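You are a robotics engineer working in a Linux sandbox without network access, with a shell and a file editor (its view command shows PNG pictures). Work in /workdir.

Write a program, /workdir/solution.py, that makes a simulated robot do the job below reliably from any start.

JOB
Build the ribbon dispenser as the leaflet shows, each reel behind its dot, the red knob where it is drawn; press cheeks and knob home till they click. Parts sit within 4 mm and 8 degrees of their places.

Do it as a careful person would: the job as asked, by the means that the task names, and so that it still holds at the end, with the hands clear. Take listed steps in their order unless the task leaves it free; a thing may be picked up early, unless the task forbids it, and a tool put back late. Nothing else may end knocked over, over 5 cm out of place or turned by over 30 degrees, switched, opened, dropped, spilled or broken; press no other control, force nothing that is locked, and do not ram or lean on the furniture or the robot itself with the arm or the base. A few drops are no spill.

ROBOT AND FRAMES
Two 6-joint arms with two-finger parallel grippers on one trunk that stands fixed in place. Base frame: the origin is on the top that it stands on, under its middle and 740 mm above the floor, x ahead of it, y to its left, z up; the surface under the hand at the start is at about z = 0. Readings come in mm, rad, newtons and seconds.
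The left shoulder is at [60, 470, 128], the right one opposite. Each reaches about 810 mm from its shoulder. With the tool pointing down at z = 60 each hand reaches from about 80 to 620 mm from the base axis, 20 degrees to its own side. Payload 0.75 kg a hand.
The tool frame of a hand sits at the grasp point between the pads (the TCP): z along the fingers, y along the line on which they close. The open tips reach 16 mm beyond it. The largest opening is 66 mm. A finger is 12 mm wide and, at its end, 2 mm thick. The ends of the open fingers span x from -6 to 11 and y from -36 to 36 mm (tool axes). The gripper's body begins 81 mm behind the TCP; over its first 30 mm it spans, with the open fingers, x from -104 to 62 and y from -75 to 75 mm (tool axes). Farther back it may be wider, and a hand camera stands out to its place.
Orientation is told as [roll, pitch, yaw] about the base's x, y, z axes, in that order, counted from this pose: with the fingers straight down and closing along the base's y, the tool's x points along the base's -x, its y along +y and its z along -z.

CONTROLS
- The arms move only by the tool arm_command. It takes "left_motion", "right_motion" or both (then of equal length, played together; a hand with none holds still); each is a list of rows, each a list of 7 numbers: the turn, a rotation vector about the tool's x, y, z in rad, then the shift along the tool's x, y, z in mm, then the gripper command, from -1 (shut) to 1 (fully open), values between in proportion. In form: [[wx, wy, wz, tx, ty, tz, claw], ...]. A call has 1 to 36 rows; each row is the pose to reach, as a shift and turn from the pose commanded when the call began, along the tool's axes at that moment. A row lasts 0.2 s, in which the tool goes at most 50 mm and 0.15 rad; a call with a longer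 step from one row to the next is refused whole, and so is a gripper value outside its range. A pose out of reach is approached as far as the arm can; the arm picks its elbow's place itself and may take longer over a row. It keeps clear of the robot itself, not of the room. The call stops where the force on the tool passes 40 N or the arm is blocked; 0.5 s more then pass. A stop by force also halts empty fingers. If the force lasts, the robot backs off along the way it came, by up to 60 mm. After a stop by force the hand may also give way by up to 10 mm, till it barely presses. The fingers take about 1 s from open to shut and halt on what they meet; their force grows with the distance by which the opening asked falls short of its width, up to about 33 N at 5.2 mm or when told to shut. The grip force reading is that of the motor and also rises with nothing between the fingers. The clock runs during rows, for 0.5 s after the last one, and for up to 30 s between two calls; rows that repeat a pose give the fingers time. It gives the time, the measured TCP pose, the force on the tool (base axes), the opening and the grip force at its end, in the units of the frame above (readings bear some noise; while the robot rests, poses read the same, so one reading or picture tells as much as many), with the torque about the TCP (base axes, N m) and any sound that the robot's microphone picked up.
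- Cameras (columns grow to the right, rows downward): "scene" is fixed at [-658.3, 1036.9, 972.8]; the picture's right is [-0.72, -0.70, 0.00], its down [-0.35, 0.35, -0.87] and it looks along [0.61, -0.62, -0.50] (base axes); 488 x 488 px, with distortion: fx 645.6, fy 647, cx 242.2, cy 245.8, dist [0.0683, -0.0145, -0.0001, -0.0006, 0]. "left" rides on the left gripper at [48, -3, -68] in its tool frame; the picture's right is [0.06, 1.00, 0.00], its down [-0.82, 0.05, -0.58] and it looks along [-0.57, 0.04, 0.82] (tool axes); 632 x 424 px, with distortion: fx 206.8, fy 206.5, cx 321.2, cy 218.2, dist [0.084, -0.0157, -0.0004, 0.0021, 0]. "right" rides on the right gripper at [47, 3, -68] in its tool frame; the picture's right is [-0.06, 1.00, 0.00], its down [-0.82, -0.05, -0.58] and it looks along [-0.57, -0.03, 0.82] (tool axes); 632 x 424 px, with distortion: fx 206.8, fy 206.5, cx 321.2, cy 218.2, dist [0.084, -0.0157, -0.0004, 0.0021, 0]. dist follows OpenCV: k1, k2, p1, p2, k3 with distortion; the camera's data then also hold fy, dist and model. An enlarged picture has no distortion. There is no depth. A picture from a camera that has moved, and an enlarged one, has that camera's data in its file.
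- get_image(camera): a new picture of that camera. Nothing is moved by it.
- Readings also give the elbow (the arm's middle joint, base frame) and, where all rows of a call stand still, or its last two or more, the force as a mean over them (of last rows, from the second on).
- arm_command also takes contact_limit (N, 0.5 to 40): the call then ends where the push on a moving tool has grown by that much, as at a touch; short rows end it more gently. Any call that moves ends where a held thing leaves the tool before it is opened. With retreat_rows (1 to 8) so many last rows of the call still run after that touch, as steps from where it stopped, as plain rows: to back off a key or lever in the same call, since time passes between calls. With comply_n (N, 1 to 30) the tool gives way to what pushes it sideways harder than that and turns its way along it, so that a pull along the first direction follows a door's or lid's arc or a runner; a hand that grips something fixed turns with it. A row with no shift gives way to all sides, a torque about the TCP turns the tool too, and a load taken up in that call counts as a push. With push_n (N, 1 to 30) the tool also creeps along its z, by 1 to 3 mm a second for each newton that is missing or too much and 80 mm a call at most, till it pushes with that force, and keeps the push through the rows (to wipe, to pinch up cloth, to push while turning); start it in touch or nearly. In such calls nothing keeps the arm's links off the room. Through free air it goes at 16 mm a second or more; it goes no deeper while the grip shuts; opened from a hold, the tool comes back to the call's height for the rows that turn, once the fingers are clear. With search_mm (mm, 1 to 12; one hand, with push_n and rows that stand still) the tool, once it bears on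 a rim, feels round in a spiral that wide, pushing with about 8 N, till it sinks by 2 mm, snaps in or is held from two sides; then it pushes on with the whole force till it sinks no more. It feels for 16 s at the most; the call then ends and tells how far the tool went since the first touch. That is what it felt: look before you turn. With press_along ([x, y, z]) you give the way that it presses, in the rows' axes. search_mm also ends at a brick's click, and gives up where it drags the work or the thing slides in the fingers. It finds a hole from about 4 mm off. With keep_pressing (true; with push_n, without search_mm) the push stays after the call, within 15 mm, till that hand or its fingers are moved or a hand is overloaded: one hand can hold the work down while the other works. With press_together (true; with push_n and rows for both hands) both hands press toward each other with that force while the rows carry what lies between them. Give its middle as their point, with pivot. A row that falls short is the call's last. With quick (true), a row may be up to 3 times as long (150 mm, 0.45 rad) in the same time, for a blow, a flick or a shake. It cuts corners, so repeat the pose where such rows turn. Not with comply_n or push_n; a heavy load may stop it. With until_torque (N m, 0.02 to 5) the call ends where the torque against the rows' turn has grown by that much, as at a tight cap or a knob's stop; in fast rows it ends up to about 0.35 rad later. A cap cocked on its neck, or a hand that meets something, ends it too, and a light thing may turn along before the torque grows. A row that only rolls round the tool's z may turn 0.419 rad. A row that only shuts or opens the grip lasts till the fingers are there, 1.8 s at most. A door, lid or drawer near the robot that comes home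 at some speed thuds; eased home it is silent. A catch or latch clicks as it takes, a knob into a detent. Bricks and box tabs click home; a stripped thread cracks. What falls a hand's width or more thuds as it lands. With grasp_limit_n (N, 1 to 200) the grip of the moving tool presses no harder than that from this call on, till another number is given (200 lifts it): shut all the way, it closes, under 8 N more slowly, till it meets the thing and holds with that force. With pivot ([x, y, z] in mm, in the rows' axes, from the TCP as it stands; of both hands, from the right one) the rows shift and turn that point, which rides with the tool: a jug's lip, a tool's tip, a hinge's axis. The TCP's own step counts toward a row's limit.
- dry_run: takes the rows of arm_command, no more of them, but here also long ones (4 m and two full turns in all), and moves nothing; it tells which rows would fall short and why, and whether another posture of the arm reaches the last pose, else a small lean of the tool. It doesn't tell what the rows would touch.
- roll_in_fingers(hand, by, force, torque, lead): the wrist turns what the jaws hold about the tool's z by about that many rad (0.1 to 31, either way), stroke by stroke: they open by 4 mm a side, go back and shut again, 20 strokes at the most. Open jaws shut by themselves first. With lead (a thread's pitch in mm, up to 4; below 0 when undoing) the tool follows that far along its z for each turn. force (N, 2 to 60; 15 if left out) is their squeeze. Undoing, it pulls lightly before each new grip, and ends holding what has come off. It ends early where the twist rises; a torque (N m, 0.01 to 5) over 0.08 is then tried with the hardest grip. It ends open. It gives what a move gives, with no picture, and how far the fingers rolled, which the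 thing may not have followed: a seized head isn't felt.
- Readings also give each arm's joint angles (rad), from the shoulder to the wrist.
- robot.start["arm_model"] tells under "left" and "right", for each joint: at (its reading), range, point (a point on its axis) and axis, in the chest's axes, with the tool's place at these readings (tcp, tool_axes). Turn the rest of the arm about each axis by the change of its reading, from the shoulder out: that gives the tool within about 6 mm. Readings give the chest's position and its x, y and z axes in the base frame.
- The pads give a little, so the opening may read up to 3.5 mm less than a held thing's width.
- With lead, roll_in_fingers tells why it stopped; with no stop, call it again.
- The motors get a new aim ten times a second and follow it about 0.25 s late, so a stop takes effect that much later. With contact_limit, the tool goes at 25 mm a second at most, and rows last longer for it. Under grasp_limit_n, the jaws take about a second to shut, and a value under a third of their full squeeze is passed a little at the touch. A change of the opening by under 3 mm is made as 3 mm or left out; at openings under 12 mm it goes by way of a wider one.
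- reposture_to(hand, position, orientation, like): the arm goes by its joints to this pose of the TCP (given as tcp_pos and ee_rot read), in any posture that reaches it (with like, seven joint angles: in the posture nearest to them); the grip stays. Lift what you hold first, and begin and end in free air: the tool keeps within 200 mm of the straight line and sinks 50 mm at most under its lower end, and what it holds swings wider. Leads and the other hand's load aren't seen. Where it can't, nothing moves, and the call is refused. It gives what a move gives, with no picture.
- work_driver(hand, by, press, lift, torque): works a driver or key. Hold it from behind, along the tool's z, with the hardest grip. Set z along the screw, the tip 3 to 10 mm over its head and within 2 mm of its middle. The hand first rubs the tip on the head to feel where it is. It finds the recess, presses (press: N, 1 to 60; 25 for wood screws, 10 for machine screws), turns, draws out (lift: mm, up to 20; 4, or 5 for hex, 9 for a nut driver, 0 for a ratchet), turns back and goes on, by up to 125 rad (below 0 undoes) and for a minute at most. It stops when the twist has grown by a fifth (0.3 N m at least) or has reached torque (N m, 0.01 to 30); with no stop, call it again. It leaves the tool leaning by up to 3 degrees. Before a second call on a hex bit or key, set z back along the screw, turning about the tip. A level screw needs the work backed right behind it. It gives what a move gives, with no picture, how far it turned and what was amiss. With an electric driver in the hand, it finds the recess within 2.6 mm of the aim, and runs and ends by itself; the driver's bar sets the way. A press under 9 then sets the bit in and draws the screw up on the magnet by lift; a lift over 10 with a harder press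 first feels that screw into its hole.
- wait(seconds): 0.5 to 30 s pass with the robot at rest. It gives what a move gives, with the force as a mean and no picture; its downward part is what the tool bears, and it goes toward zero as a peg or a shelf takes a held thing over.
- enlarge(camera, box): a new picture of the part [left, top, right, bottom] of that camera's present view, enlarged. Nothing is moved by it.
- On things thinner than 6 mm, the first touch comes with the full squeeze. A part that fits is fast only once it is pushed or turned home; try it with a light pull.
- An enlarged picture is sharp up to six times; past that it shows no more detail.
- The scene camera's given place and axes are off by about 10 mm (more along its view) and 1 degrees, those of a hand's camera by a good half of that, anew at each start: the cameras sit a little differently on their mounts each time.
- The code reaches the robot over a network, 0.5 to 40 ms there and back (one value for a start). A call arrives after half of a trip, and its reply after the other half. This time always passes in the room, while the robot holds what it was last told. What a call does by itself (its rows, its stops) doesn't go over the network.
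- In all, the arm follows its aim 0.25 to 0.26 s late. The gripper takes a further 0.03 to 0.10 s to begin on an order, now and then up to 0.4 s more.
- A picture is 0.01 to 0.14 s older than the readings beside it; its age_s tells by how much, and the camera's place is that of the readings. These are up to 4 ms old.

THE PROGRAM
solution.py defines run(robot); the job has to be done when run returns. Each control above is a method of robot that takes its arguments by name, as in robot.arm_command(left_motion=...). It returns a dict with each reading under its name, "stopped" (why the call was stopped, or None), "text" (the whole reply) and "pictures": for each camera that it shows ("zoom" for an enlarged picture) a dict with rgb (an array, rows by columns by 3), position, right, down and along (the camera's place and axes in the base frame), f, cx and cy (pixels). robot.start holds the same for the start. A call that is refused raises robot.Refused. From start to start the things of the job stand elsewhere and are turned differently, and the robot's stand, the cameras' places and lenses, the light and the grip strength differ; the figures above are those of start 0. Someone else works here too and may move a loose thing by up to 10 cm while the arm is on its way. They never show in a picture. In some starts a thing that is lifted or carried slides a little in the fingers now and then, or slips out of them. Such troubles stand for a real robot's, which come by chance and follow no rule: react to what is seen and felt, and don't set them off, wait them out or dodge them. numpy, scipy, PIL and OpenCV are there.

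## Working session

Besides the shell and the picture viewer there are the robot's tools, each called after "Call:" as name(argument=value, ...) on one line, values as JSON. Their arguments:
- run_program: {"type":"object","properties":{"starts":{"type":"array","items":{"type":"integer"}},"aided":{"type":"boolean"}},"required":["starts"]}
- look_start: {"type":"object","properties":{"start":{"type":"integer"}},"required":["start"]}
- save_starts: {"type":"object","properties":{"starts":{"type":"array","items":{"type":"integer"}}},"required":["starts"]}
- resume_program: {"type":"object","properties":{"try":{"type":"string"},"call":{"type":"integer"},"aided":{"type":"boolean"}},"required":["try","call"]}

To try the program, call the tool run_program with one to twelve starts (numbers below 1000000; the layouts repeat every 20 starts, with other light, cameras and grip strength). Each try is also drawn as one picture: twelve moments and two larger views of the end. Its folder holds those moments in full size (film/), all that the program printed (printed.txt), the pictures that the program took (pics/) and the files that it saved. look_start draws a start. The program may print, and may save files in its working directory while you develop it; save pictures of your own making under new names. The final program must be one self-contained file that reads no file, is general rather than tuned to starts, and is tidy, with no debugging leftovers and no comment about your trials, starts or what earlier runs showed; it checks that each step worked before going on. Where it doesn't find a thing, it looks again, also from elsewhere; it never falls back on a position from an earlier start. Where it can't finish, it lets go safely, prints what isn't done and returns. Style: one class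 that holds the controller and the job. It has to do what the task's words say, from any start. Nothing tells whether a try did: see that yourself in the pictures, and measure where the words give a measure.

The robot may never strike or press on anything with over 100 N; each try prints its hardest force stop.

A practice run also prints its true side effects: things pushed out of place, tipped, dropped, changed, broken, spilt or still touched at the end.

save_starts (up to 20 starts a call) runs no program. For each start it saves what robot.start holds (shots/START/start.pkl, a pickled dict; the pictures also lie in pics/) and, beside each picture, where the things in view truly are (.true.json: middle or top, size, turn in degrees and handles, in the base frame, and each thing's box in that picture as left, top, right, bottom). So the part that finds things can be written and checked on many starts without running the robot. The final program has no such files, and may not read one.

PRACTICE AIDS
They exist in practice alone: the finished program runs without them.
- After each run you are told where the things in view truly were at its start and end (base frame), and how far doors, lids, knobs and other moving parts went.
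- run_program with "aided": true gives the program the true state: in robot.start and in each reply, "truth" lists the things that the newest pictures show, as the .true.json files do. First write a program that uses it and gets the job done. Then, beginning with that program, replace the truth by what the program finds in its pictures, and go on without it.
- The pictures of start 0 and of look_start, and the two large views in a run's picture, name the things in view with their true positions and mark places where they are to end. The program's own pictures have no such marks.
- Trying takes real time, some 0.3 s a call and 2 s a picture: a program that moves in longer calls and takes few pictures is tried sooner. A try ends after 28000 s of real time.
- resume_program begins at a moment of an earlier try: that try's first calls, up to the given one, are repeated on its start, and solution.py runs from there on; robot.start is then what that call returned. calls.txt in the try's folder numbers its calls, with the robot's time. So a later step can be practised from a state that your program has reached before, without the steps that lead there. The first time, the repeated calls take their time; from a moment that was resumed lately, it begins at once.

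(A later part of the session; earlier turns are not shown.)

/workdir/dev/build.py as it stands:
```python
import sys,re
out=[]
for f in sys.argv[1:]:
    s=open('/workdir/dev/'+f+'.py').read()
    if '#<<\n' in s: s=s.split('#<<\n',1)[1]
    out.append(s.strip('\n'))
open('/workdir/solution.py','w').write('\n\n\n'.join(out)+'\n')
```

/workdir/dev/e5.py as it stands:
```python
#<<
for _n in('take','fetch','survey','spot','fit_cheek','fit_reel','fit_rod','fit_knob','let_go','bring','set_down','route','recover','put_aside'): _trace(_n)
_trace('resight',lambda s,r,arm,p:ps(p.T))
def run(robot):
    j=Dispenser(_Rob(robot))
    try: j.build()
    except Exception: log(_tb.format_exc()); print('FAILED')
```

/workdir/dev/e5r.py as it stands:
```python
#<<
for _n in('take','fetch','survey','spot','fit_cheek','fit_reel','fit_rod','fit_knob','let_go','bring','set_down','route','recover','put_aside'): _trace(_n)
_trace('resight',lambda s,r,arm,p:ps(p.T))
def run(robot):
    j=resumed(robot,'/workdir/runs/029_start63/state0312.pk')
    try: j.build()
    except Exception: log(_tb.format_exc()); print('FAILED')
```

View /workdir/pics/m.png

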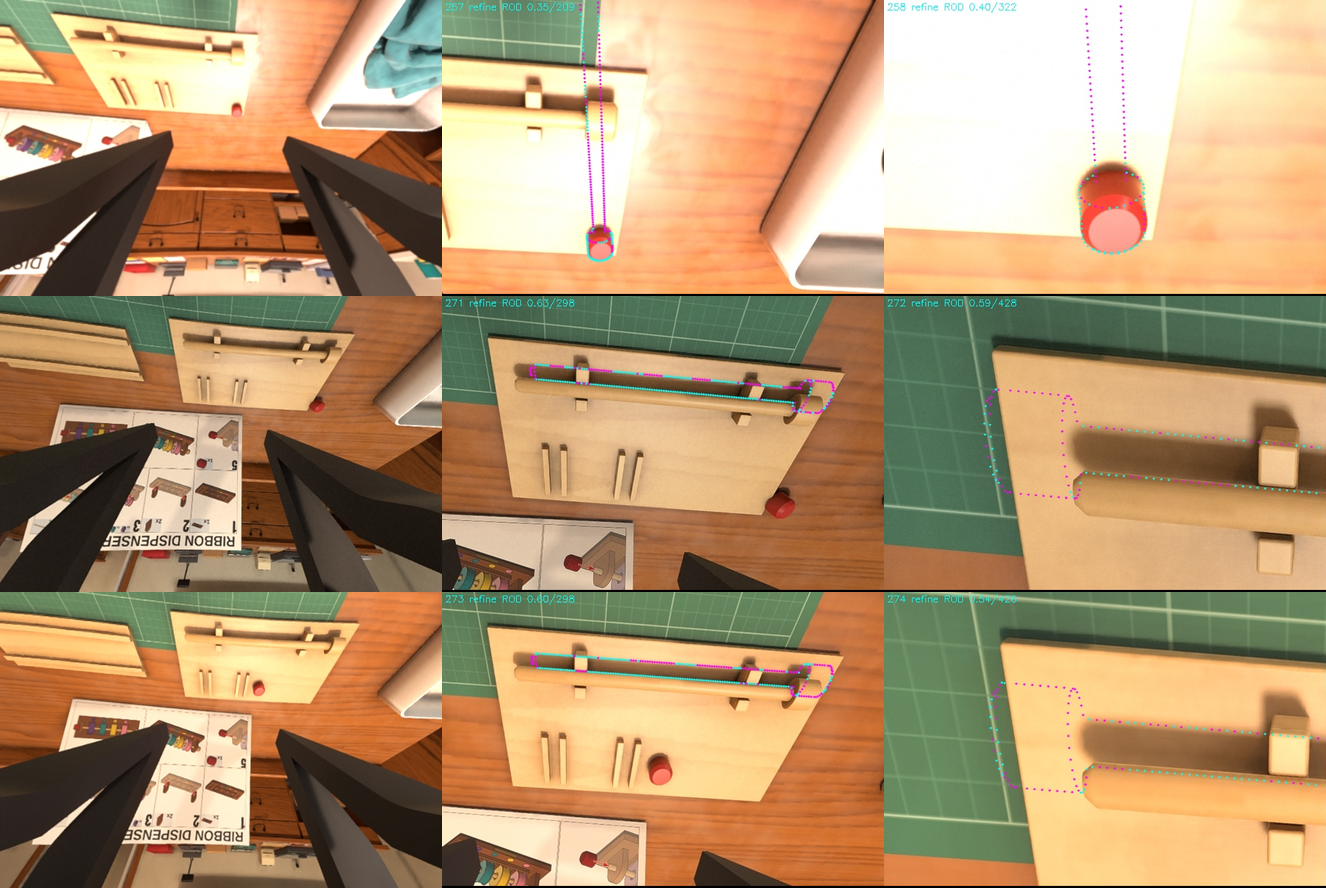

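```bash
cd /workdir/dev && ls -la && wc -l *.py | tail -30 && cat mk.sh && cat audit.sh
```

```text
total 736
drwxr-xr-x 5 agent agent  4096 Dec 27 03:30 .
drwxr-xr-x 8 agent agent  4096 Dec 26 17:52 ..
-rwxr-xr-x 1 agent agent   369 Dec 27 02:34 audit.sh
drwxr-xr-x 2 agent agent  4096 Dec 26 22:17 bak3
drwxr-xr-x 2 agent agent  4096 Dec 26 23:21 bak4
drwxr-xr-x 2 agent agent  4096 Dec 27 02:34 bak5
-rw-r--r-- 1 agent agent   226 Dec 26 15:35 build.py
-rw-r--r-- 1 agent agent  7722 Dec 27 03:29 cheekcases.pk
-rw-r--r-- 1 agent agent   343 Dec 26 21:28 crop.py
-rw-r--r-- 1 agent agent 24716 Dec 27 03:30 ctl.py
-rw-r--r-- 1 agent agent  3152 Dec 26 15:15 ctl0.py
-rw-r--r-- 1 agent agent 20626 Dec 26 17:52 ctl_v1.py
-rw-r--r-- 1 agent agent 23792 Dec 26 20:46 ctl_v2.py
-rw-r--r-- 1 agent agent  4779 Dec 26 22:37 devtail.py
-rw-r--r-- 1 agent agent   496 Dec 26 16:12 dv.py
-rw-r--r-- 1 agent agent  1940 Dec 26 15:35 e1.py
-rw-r--r-- 1 agent agent  1481 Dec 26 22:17 e10.py
-rw-r--r-- 1 agent agent  1721 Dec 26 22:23 e11.py
-rw-r--r-- 1 agent agent  1463 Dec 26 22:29 e12.py
-rw-r--r-- 1 agent agent   283 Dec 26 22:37 e13.py
-rw-r--r-- 1 agent agent   304 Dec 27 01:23 e14.py
-rw-r--r-- 1 agent agent  1265 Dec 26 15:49 e2.py
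-rw-r--r-- 1 agent agent   787 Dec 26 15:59 e3.py
-rw-r--r-- 1 agent agent   674 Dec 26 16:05 e4.py
-rw-r--r-- 1 agent agent   328 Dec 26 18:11 e5.py
-rw-r--r-- 1 agent agent   361 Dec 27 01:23 e5r.py
-rw-r--r-- 1 agent agent  1585 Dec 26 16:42 e6.py
-rw-r--r-- 1 agent agent  3025 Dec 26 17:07 e7.py
-rw-r--r-- 1 agent agent  1166 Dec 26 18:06 e8.py
-rw-r--r-- 1 agent agent  1799 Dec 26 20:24 e9.py
-rw-r--r-- 1 agent agent   618 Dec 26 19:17 ed.py
-rw-r--r-- 1 agent agent  1893 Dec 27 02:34 final.py
-rw-r--r-- 1 agent agent 12855 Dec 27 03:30 find.py
-rw-r--r-- 1 agent agent 14781 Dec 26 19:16 fit.py
-rw-r--r-- 1 agent agent 56406 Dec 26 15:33 fk0c.pkl
-rw-r--r-- 1 agent agent 56406 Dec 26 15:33 fk15c.pkl
-rw-r--r-- 1 agent agent  9810 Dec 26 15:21 fk3.pkl
-rw-r--r-- 1 agent agent 59477 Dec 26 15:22 fk3b.pkl
-rw-r--r-- 1 agent agent  2108 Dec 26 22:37 geom.py
-rw-r--r-- 1 agent agent  2853 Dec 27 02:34 grips.py
-rwxr-xr-x 1 agent agent   375 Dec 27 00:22 jam.sh
-rw-r--r-- 1 agent agent 38269 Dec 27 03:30 job.py
-rw-r--r-- 1 agent agent 13326 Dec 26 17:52 job_v1.py
-rw-r--r-- 1 agent agent 25371 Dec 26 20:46 job_v2.py
-rw-r--r-- 1 agent agent  4777 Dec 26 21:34 kin.py
-rw-r--r-- 1 agent agent  1689 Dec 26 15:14 meas.py
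-rwxr-xr-x 1 agent agent   473 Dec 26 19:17 mk.sh
-rw-r--r-- 1 agent agent   960 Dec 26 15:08 mont.py
-rwxr-xr-x 1 agent agent   244 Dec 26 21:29 sb.sh
-rw-r--r-- 1 agent agent  2310 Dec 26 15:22 shapecal.py
-rw-r--r-- 1 agent agent  4842 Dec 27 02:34 shapes.py
-rw-r--r-- 1 agent agent   486 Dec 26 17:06 sheet.py
-rwxr-xr-x 1 agent agent   300 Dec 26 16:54 show.sh
-rw-r--r-- 1 agent agent   875 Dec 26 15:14 t1.py
-rw-r--r-- 1 agent agent  3746 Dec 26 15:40 t10.py
-rw-r--r-- 1 agent agent   840 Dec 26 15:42 t11.py
-rw-r--r-- 1 agent agent   788 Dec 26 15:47 t12.py
-rw-r--r-- 1 agent agent   827 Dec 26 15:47 t13.py
-rw-r--r-- 1 agent agent  1037 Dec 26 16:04 t14.py
-rw-r--r-- 1 agent agent   663 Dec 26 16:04 t15.py
-rw-r--r-- 1 agent agent   614 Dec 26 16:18 t16.py
-rw-r--r-- 1 agent agent   565 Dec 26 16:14 t17.py
-rw-r--r-- 1 agent agent   258 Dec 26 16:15 t18.py
-rw-r--r-- 1 agent agent   879 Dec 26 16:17 t19.py
-rw-r--r-- 1 agent agent  2844 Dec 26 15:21 t2.py
-rw-r--r-- 1 agent agent   434 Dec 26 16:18 t20.py
-rw-r--r-- 1 agent agent   761 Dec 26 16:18 t21.py
-rw-r--r-- 1 agent agent  1582 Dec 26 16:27 t22.py
-rw-r--r-- 1 agent agent   395 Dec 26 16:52 t23.py
-rw-r--r-- 1 agent agent   631 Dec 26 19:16 t24.py
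-rw-r--r-- 1 agent agent   535 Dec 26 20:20 t25.py
-rw-r--r-- 1 agent agent  1039 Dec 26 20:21 t26.py
-rw-r--r-- 1 agent agent   648 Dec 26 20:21 t27.py
-rw-r--r-- 1 agent agent   860 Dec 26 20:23 t28.py
-rw-r--r-- 1 agent agent   717 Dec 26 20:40 t29.py
-rw-r--r-- 1 agent agent   515 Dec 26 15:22 t3.py
-rw-r--r-- 1 agent agent   524 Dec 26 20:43 t30.py
-rw-r--r-- 1 agent agent   975 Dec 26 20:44 t31.py
-rw-r--r-- 1 agent agent  1210 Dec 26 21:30 t32.py
-rw-r--r-- 1 agent agent  1677 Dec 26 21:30 t33.py
-rw-r--r-- 1 agent agent   454 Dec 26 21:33 t34.py
-rw-r--r-- 1 agent agent   907 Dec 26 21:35 t35.py
-rw-r--r-- 1 agent agent   279 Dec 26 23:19 t36.py
-rw-r--r-- 1 agent agent   377 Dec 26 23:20 t37.py
-rw-r--r-- 1 agent agent   950 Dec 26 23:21 t38.py
-rw-r--r-- 1 agent agent  1718 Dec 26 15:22 t4.py
-rw-r--r-- 1 agent agent  2032 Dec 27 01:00 t40.py
-rw-r--r-- 1 agent agent  2169 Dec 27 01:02 t41.py
-rw-r--r-- 1 agent agent  1616 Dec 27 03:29 t42.py
-rw-r--r-- 1 agent agent  1741 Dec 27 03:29 t43.py
-rw-r--r-- 1 agent agent  1049 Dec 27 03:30 t44.py
-rw-r--r-- 1 agent agent   940 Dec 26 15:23 t5.py
-rw-r--r-- 1 agent agent  1074 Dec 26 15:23 t6.py
-rw-r--r-- 1 agent agent  1844 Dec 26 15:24 t7.py
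-rw-r--r-- 1 agent agent  2762 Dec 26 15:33 t8.py
-rw-r--r-- 1 agent agent  1628 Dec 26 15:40 t9.py
-rw-r--r-- 1 agent agent    50 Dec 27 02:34 tail.py
-rw-r--r-- 1 agent agent   480 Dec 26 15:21 viz.py
    14 t24.py
    13 t25.py
    19 t26.py
    17 t27.py
    12 t28.py
    15 t29.py
    10 t3.py
    13 t30.py
    16 t31.py
    22 t32.py
    21 t33.py
    10 t34.py
    17 t35.py
     5 t36.py
     7 t37.py
    15 t38.py
    29 t4.py
    38 t40.py
    39 t41.py
    33 t42.py
    29 t43.py
    19 t44.py
    12 t5.py
    19 t6.py
    35 t7.py
    47 t8.py
    30 t9.py
     4 tail.py
    11 viz.py
  5253 total
#!/bin/bash
# mk.sh [statefile] : dev build
cd /workdir/dev
if [ -n "$1" ]; then sed "s#j=Dispenser(_Rob(robot))#j=resumed(robot,'/workdir/runs/$1')#" e5.py > e5r.py; python3 build.py geom kin fit shapes find grips ctl job devtail e5r $2
else python3 build.py geom kin fit shapes find grips ctl job devtail e5; fi
python3 -m pyflakes ../solution.py 2>/dev/null | grep -v 'imported but\|redefinition' | head; python3 -c "import ast;ast.parse(open('../solution.py').read())"
#!/bin/bash
cd /workdir/runs
for d in $1_*; do o=$d/out.txt; echo "$d snaps $(grep -c 'heard.*snap' $o) pop $(grep -c 'heard.*pop' $o) thud $(grep -c 'heard.*thud' $o) other $(grep heard $o | grep -vc 'snap\|pop\|thud') jam $(grep -c JAM $o) setb $(grep -c SETBACK $o) tips $(grep '\] tip' $o | sed 's/.*tip \([0-9]*\).* \([-0-9.]*\) *\]/\1:\2/' | paste -sd' ')"; done
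```

```bash
cd /workdir/dev && cat find.py
```

```text
from shapes import *
from kin import *
#<<
# ---------------------------------------------------------------- finding things by colour

LEAFLET_X = 520.0                                         # the work area ends here, ahead of the robot

# Hue from, hue to (degrees), least chroma, least and most lightness.
TINTS = {'pink': (347, 390, 14, 40, 100), 'yellow': (70, 112, 36, 45, 100), 'teal': (170, 245, 8, 22, 100),
         'purple': (280, 347, 14, 12, 100), 'red': (5, 41, 36, 12, 75), 'beech': (64, 100, 14, 38, 100),
         'brown': (30, 66, 10, 5, 68), 'wood': (30, 120, 10, 0, 100)}


def tinted(lab, name):
    low, high, chroma, dark, light = TINTS[name]
    hue = (np.degrees(np.arctan2(lab[..., 2], lab[..., 1])) - low) % 360
    return ((hue < high - low) & (np.hypot(lab[..., 1], lab[..., 2]) > chroma)
            & (lab[..., 0] > dark) & (lab[..., 0] <= light))


def patches(view, mask, z, least, most):
    """The middles, at height z, of the mask's patches that show between least and most mm^2."""
    stats, middles = cv2.connectedComponentsWithStats(mask.astype(np.uint8))[2:]
    places = at_height(view, middles[1:], z)
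    reach = (places - eye_of(view)) @ world(view.camera)[:3, 2]
    area = stats[1:, cv2.CC_STAT_AREA] * (reach / view.f[0]) ** 2
    keep = (area > least) & (area < most) & (stats[1:, cv2.CC_STAT_AREA] > 5) & (np.hypot(*places[:, :2].T) < 750)
    return places[keep][np.argsort(-area[keep])]


def base_guesses(view):
    """Poses of the base that put its dots on coloured spots of the picture, the best first."""
    spots = [patches(view, tinted(view.lab, name), DECK, 35, 450) for name in COLOURS]
    guesses = []
    for i, j in ((0, 3), (0, 2), (1, 3), (0, 1), (1, 2), (2, 3)):
        for a in spots[i]:
            for b in spots[j]:
                pitch = (b - a) / (j - i)
                if not 31 < np.linalg.norm(pitch) < 54:
                    continue
                hits = sum(np.any(np.linalg.norm(spots[k] - a - (k - i) * pitch, axis=1) < 7) for k in range(4))
                T = flat(0, 0, 0, heading(pitch))
                T = shifted(T, (a + b) / 2 - apply(T, (DOTS[i] + DOTS[j]) / 2))
                middle, eye = (a + b) / 2, eye_of(view)
                T = shifted(T, (middle - eye) * (42 / np.linalg.norm(pitch) - 1))
                if all(np.linalg.norm(T[:3, 3] - other[:3, 3]) > 25 for _, other in guesses):
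                    guesses.append((hits, T))
    return [T for _, T in sorted(guesses, key=lambda guess: -guess[0])]


def fit_base(view, guess, others, slack):
    """The base near a guess, where the camera may be turned by slack (rad) from where it is thought."""
    best = None
    leans = (0.0,) if slack < 2 * DEG else (0.0, -slack, slack)
    for lean in leans:
        base = body(BASE, guess, slack + np.array([0, 0, 3 * DEG]), (15, 15, 1 + 250 * slack))
        base.T = guess @ frame(DOTS[0]) @ frame(axes=turn(EX * lean)) @ frame(-DOTS[0])
        fit([view], [base], others, (4, 2.5, 1.5, 0.7, 0.35))
        if best is None or base.match > best.match:
            best = base
        if best.match > 0.85:
            break
    return best


def track_base(view, guess, others):
    """The base near where it was, for a camera whose place is well known."""
    base = body(BASE, guess, np.array([0.6, 0.6, 3]) * DEG, (6, 6, 2))
    search(view, [base], base, grid(None, None, (3 * DEG, 0.75 * DEG), (9, 1), (9, 1), None), others, 1.0)
    fit([view], [base], others, (1.2, 0.7, 0.35))
    return base


def silhouette(view, thing):
    """Which pixels a thing covers."""
    uv = project(view, apply(world(thing), thing.form.edges[:, :3]))
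    mask = np.zeros(view.lab.shape[:2], np.uint8)
    cv2.fillConvexPoly(mask, cv2.convexHull(np.clip(uv, -2000, 2000).round().astype(np.int32)), 1)
    return mask > 0


def tint_share(view, thing, tint, others):
    """The share of the thing's visible middle that has its tint."""
    points = thing.form.edges[:, :3]
    core = thing.form.middle + (points - thing.form.middle) * (0.8 if thing.form is not ROD else [0.5, 0.5, 0.95])
    if thing.form is ROD:
        core = np.vstack([core, np.linspace(0, ROD_LENGTH - 5, 60)[:, None] * EZ])
    core = apply(world(thing), core)
    uv = project(view, core)
    keep = inside(view, uv) & ~hidden(core, eye_of(view), others)
    return float(tinted(colours_at(view.lab, uv[keep]), tint).mean()) if keep.sum() > 8 else 0.0


def stances(form):
    """The ways in which a part may rest on a level top: its pose at the origin, and the turns to try."""
    lying, half = turn(EY * 90 * DEG), np.arange(0, 180, 15) * DEG
    whole = np.r_[half, half + np.pi]
    if form is CHEEK:
        return [(frame(), half), (frame((-30, 0, 5), lying), whole)]
    if form is REEL:
        return [(frame(REEL_RADIUS * EZ, lying), half), (frame(11 * EZ), [0.0])]
    if form is ROD:
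        return [(frame(11 * EZ, turn(EY * 91.5 * DEG)), whole)]
    return [(frame(), [0.0]), (frame((-KNOB_LENGTH / 2, 0, 12), lying), whole[::2]),
            (frame(KNOB_LENGTH * EZ, turn(EX * np.pi)), [0.0]), (frame(5 * EZ, turn(EY * 25 * DEG)), whole[::2])]


def hulls(mask, least):
    """The convex hulls of a mask's patches of more than so many pixels."""
    out = np.zeros(mask.shape, np.uint8)
    for contour in cv2.findContours(mask.astype(np.uint8), cv2.RETR_EXTERNAL, cv2.CHAIN_APPROX_SIMPLE)[0]:
        if cv2.contourArea(contour) > least:
            cv2.fillConvexPoly(out, cv2.convexHull(contour), 1)
    return out > 0


def opened(mask, size):
    size = int(size) | 1
    return cv2.morphologyEx(mask.astype(np.uint8), cv2.MORPH_OPEN, np.ones((size, size), np.uint8)) > 0


def pale_wood(view, where):
    """The paler and yellower of the two kinds of wood in a part of the picture, whatever its colour cast."""
    warm = tinted(view.lab, 'wood') & where
    tone = view.lab[..., 0] + np.degrees(np.arctan2(view.lab[..., 2], view.lab[..., 1]))
    cut = cv2.threshold(np.r_[tone[warm], 100].astype(np.uint8)[None], 0, 1, cv2.THRESH_OTSU)[0]
    return warm & (tone > cut)


def in_work_area(place):
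    return 40 < place[0] < LEAFLET_X and abs(place[1]) < 520


def seeds(view, part, known, base, on_base):
    """Places where a part may be, by its colour, leaving out things that are known. A cheek has the base's
    own colour, so after it has left the hand near the base, places along the base come first."""
    light, per_mm = view.lab[..., 0], view.f[0] / eye_of(view)[2]
    coarse = np.stack(np.meshgrid(*[np.arange(4, n, 8) for n in view.size]), -1)
    near = cv2.resize(at_height(view, coarse, 0)[..., 0].clip(-1e3, 1e3), view.lab.shape[1::-1]) < LEAFLET_X
    mask = tinted(view.lab, part.tint)
    for thing in known + [body(BASE, base)] * (part.form is CHEEK or not on_base):
        mask &= ~silhouette(view, thing)
    masks, wood = [mask], tinted(view.lab, 'beech') & near
    if part.form is CHEEK and mask.any():
        grounds = pale_wood(view, near & ~silhouette(view, body(BASE, base))), near & (view.lab[..., 1] < -6)
        masks = [mask & ~ground & hulls(opened(ground, 5 * per_mm), (70 * per_mm) ** 2) for ground in grounds]
        masks.append(mask & (light < np.median(light[mask]) - 8))
    elif part.tint == 'yellow' and wood.any():
        tone = np.hypot(view.lab[..., 1], view.lab[..., 2]) + np.degrees(np.arctan2(view.lab[..., 2], view.lab[..., 1]))
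        masks = [mask & (tone > np.median(tone[wood]) + more) for more in (30, 18, 8)] + [mask]
    least, most = (120, 1300) if part.form is KNOB else (260 if on_base else 150, 6000)
    height = 36 if part.form is REEL else part.form.middle[2] + 6
    places = []
    for mask in masks:
        for place in patches(view, opened(mask, 4 * per_mm), height, least, most):
            if in_work_area(place) and all(np.linalg.norm(place - other) > 20 for other in places):
                places.append(place)
    along = apply(base, [(x, MIDLINE, RAIL_TOP + 5) for x in range(-105, 106, 35)])
    gaps = np.linalg.norm((along - part.near)[:, :2], axis=1)
    first = [along[i] for i in np.argsort(gaps)[:4] if part.form is CHEEK and part.taken and gaps[i] < 130]
    return [place for place in first + places[:5] if inside(view, project(view, place[None]))[0]]


def refine(views, part, T, others, turn_sd=3 * DEG, shift_sd=4.0, blurs=(2, 1.2, 0.7, 0.35), parent=None):
    """Fits a part near a pose. Its 'merit' tells how well the edges agree, from 0 to 1; its 'likeness'
    counts the colour too. A rod that is not in the hand has to show its head."""
    thing = body(part.form, T, turn_sd, shift_sd, parent)
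    if part.form is CHEEK and parent is None and T[2, 2] > 0.9:
        others = others + [body(HOLDER, np.eye(4), parent=thing)]
    groups = fit(views, [thing], others, blurs)
    thing.merit = thing.match * thing.seen / (thing.seen + 4)
    if part.form is ROD and parent is not views[0].hand and groups:
        head = misfit(groups[0], blurs[-1])[2][groups[0].local[:, 2] < 1]
        thing.merit = min(thing.merit, np.sum(head > 0.5) / (len(head) + 2))
    share = tint_share(views[0], thing, part.tint, others)
    mistaken = part.form is REEL and any(tint_share(views[0], thing, tint, others) > share for tint in COLOURS)
    thing.likeness = 0.0 if mistaken else thing.merit * min(1.0, 0.3 + 1.4 * share)
    return thing


def locate(view, part, seed, others, askew=False):
    """The best fit of a part near the line of sight through a point: resting in any way on the table or
    a low top, or else askew or on something higher."""
    tries, pixel = [], project(view, seed)
    shifts = grid(None, None, None, (20, 2), (20, 2), None)
    rests = [(0.0, np.eye(3)), (8.0, np.eye(3))]
    if askew:
        rests = [(20.0, np.eye(3)), (28.0, np.eye(3))]
        rests += [(top, turn(turn(EZ * way) @ EX * lean * DEG)) for top, lean in ((10.0, 18), (22.0, 18), (18.0, 38))
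                  for way in np.arange(0, 360, 45) * DEG]
    for index, (stance, yaws) in enumerate(stances(part.form)):
        middle = apply(stance, part.form.middle)
        for top, lean in rests if index == 1 or part.form is REEL else rests[:2]:
            x, y, z = at_height(view, pixel, top + middle[2])
            for yaw in yaws:
                thing = body(part.form, frame((x, y, z), lean @ turn(EZ * yaw)) @ frame(-middle) @ stance)
                tries.append((search(view, [thing], thing, shifts, others, 2.5), thing.T))
    tries.sort(key=lambda t: -t[0])
    spread = (10 * DEG, 10.0, (3, 2, 1.2, 0.7, 0.35)) if askew else (np.array([3, 3, 8]) * DEG, (6, 6, 3))
    return max([refine([view], part, T, others, *spread) for _, T in tries[:12 if askew else 6]],
               key=lambda thing: thing.likeness)


def wood_patches(view):
    """The outlines on the table of the patches of light wood that are long enough for the rod."""
    mask = opened(tinted(view.lab, 'beech'), 3).astype(np.uint8)
    patches = []
    for contour in cv2.findContours(mask, cv2.RETR_EXTERNAL, cv2.CHAIN_APPROX_SIMPLE)[0]:
        rim = at_height(view, contour[:, 0], 8.0)
        (x, y), sides, angle = cv2.minAreaRect(rim[:, :2].astype(np.float32))
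        if 120 < max(sides) < 450 and np.hypot(x, y) < 700 and x < LEAFLET_X:
            patches.append(Record(rim=rim, width=min(sides), T=flat(x, y, 0, (angle + 90 * (sides[1] > sides[0])) * DEG)))
    return patches


def locate_rod(view, part, patch, others):
    """Fits of the rod on or along a patch of light wood, the best first."""
    tries = []
    twists = grid(None, None, (6 * DEG, 1.5 * DEG), (40, 5), (min(patch.width / 2 + 6, 75), 2.5), None)
    for end in (0, np.pi):
        for z, dip in ((27.0, 0.0), (8.0, 1.5 * DEG), (16.0, 1.5 * DEG)):
            pivot = body(None, np.eye(4), parent=body(None, patch.T @ flat(0, 0, z, end)))
            thing = body(ROD, frame(axes=turn(EY * (90 * DEG + dip))) @ frame(-ROD.middle), parent=pivot)
            search(view, [thing], pivot, twists, others, 3.0)
            thing = body(ROD, np.eye(4), parent=body(None, world(thing)))
            search(view, [thing], thing, grid(None, None, None, (2, 1), (2, 1), (45, 1.5)), others)
            tries.append(refine([view], part, world(thing), others, 1.5 * DEG, 3.0))
    return sorted(tries, key=lambda thing: -thing.likeness)


def locate_threaded_rod(view, seat, others):
    """The best fit of the rod part way through the cheeks, its head sagging."""
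    tries = []
    for out in range(10, 215, 20):
        for sag in (0, 2, 4, 7):
            line_up = body(None, frame(seat[:3, 3], axes_with_z(seat[:3, 2] + EZ * sag * DEG)))
            thing = body(ROD, frame(-out * EZ), parent=line_up)
            score = search(view, [thing], thing, grid(None, None, None, (3, 1), (3, 1), (10, 1)), others)
            tries.append((score, world(thing)))
    return body(ROD, max(tries, key=lambda t: t[0])[1])
```

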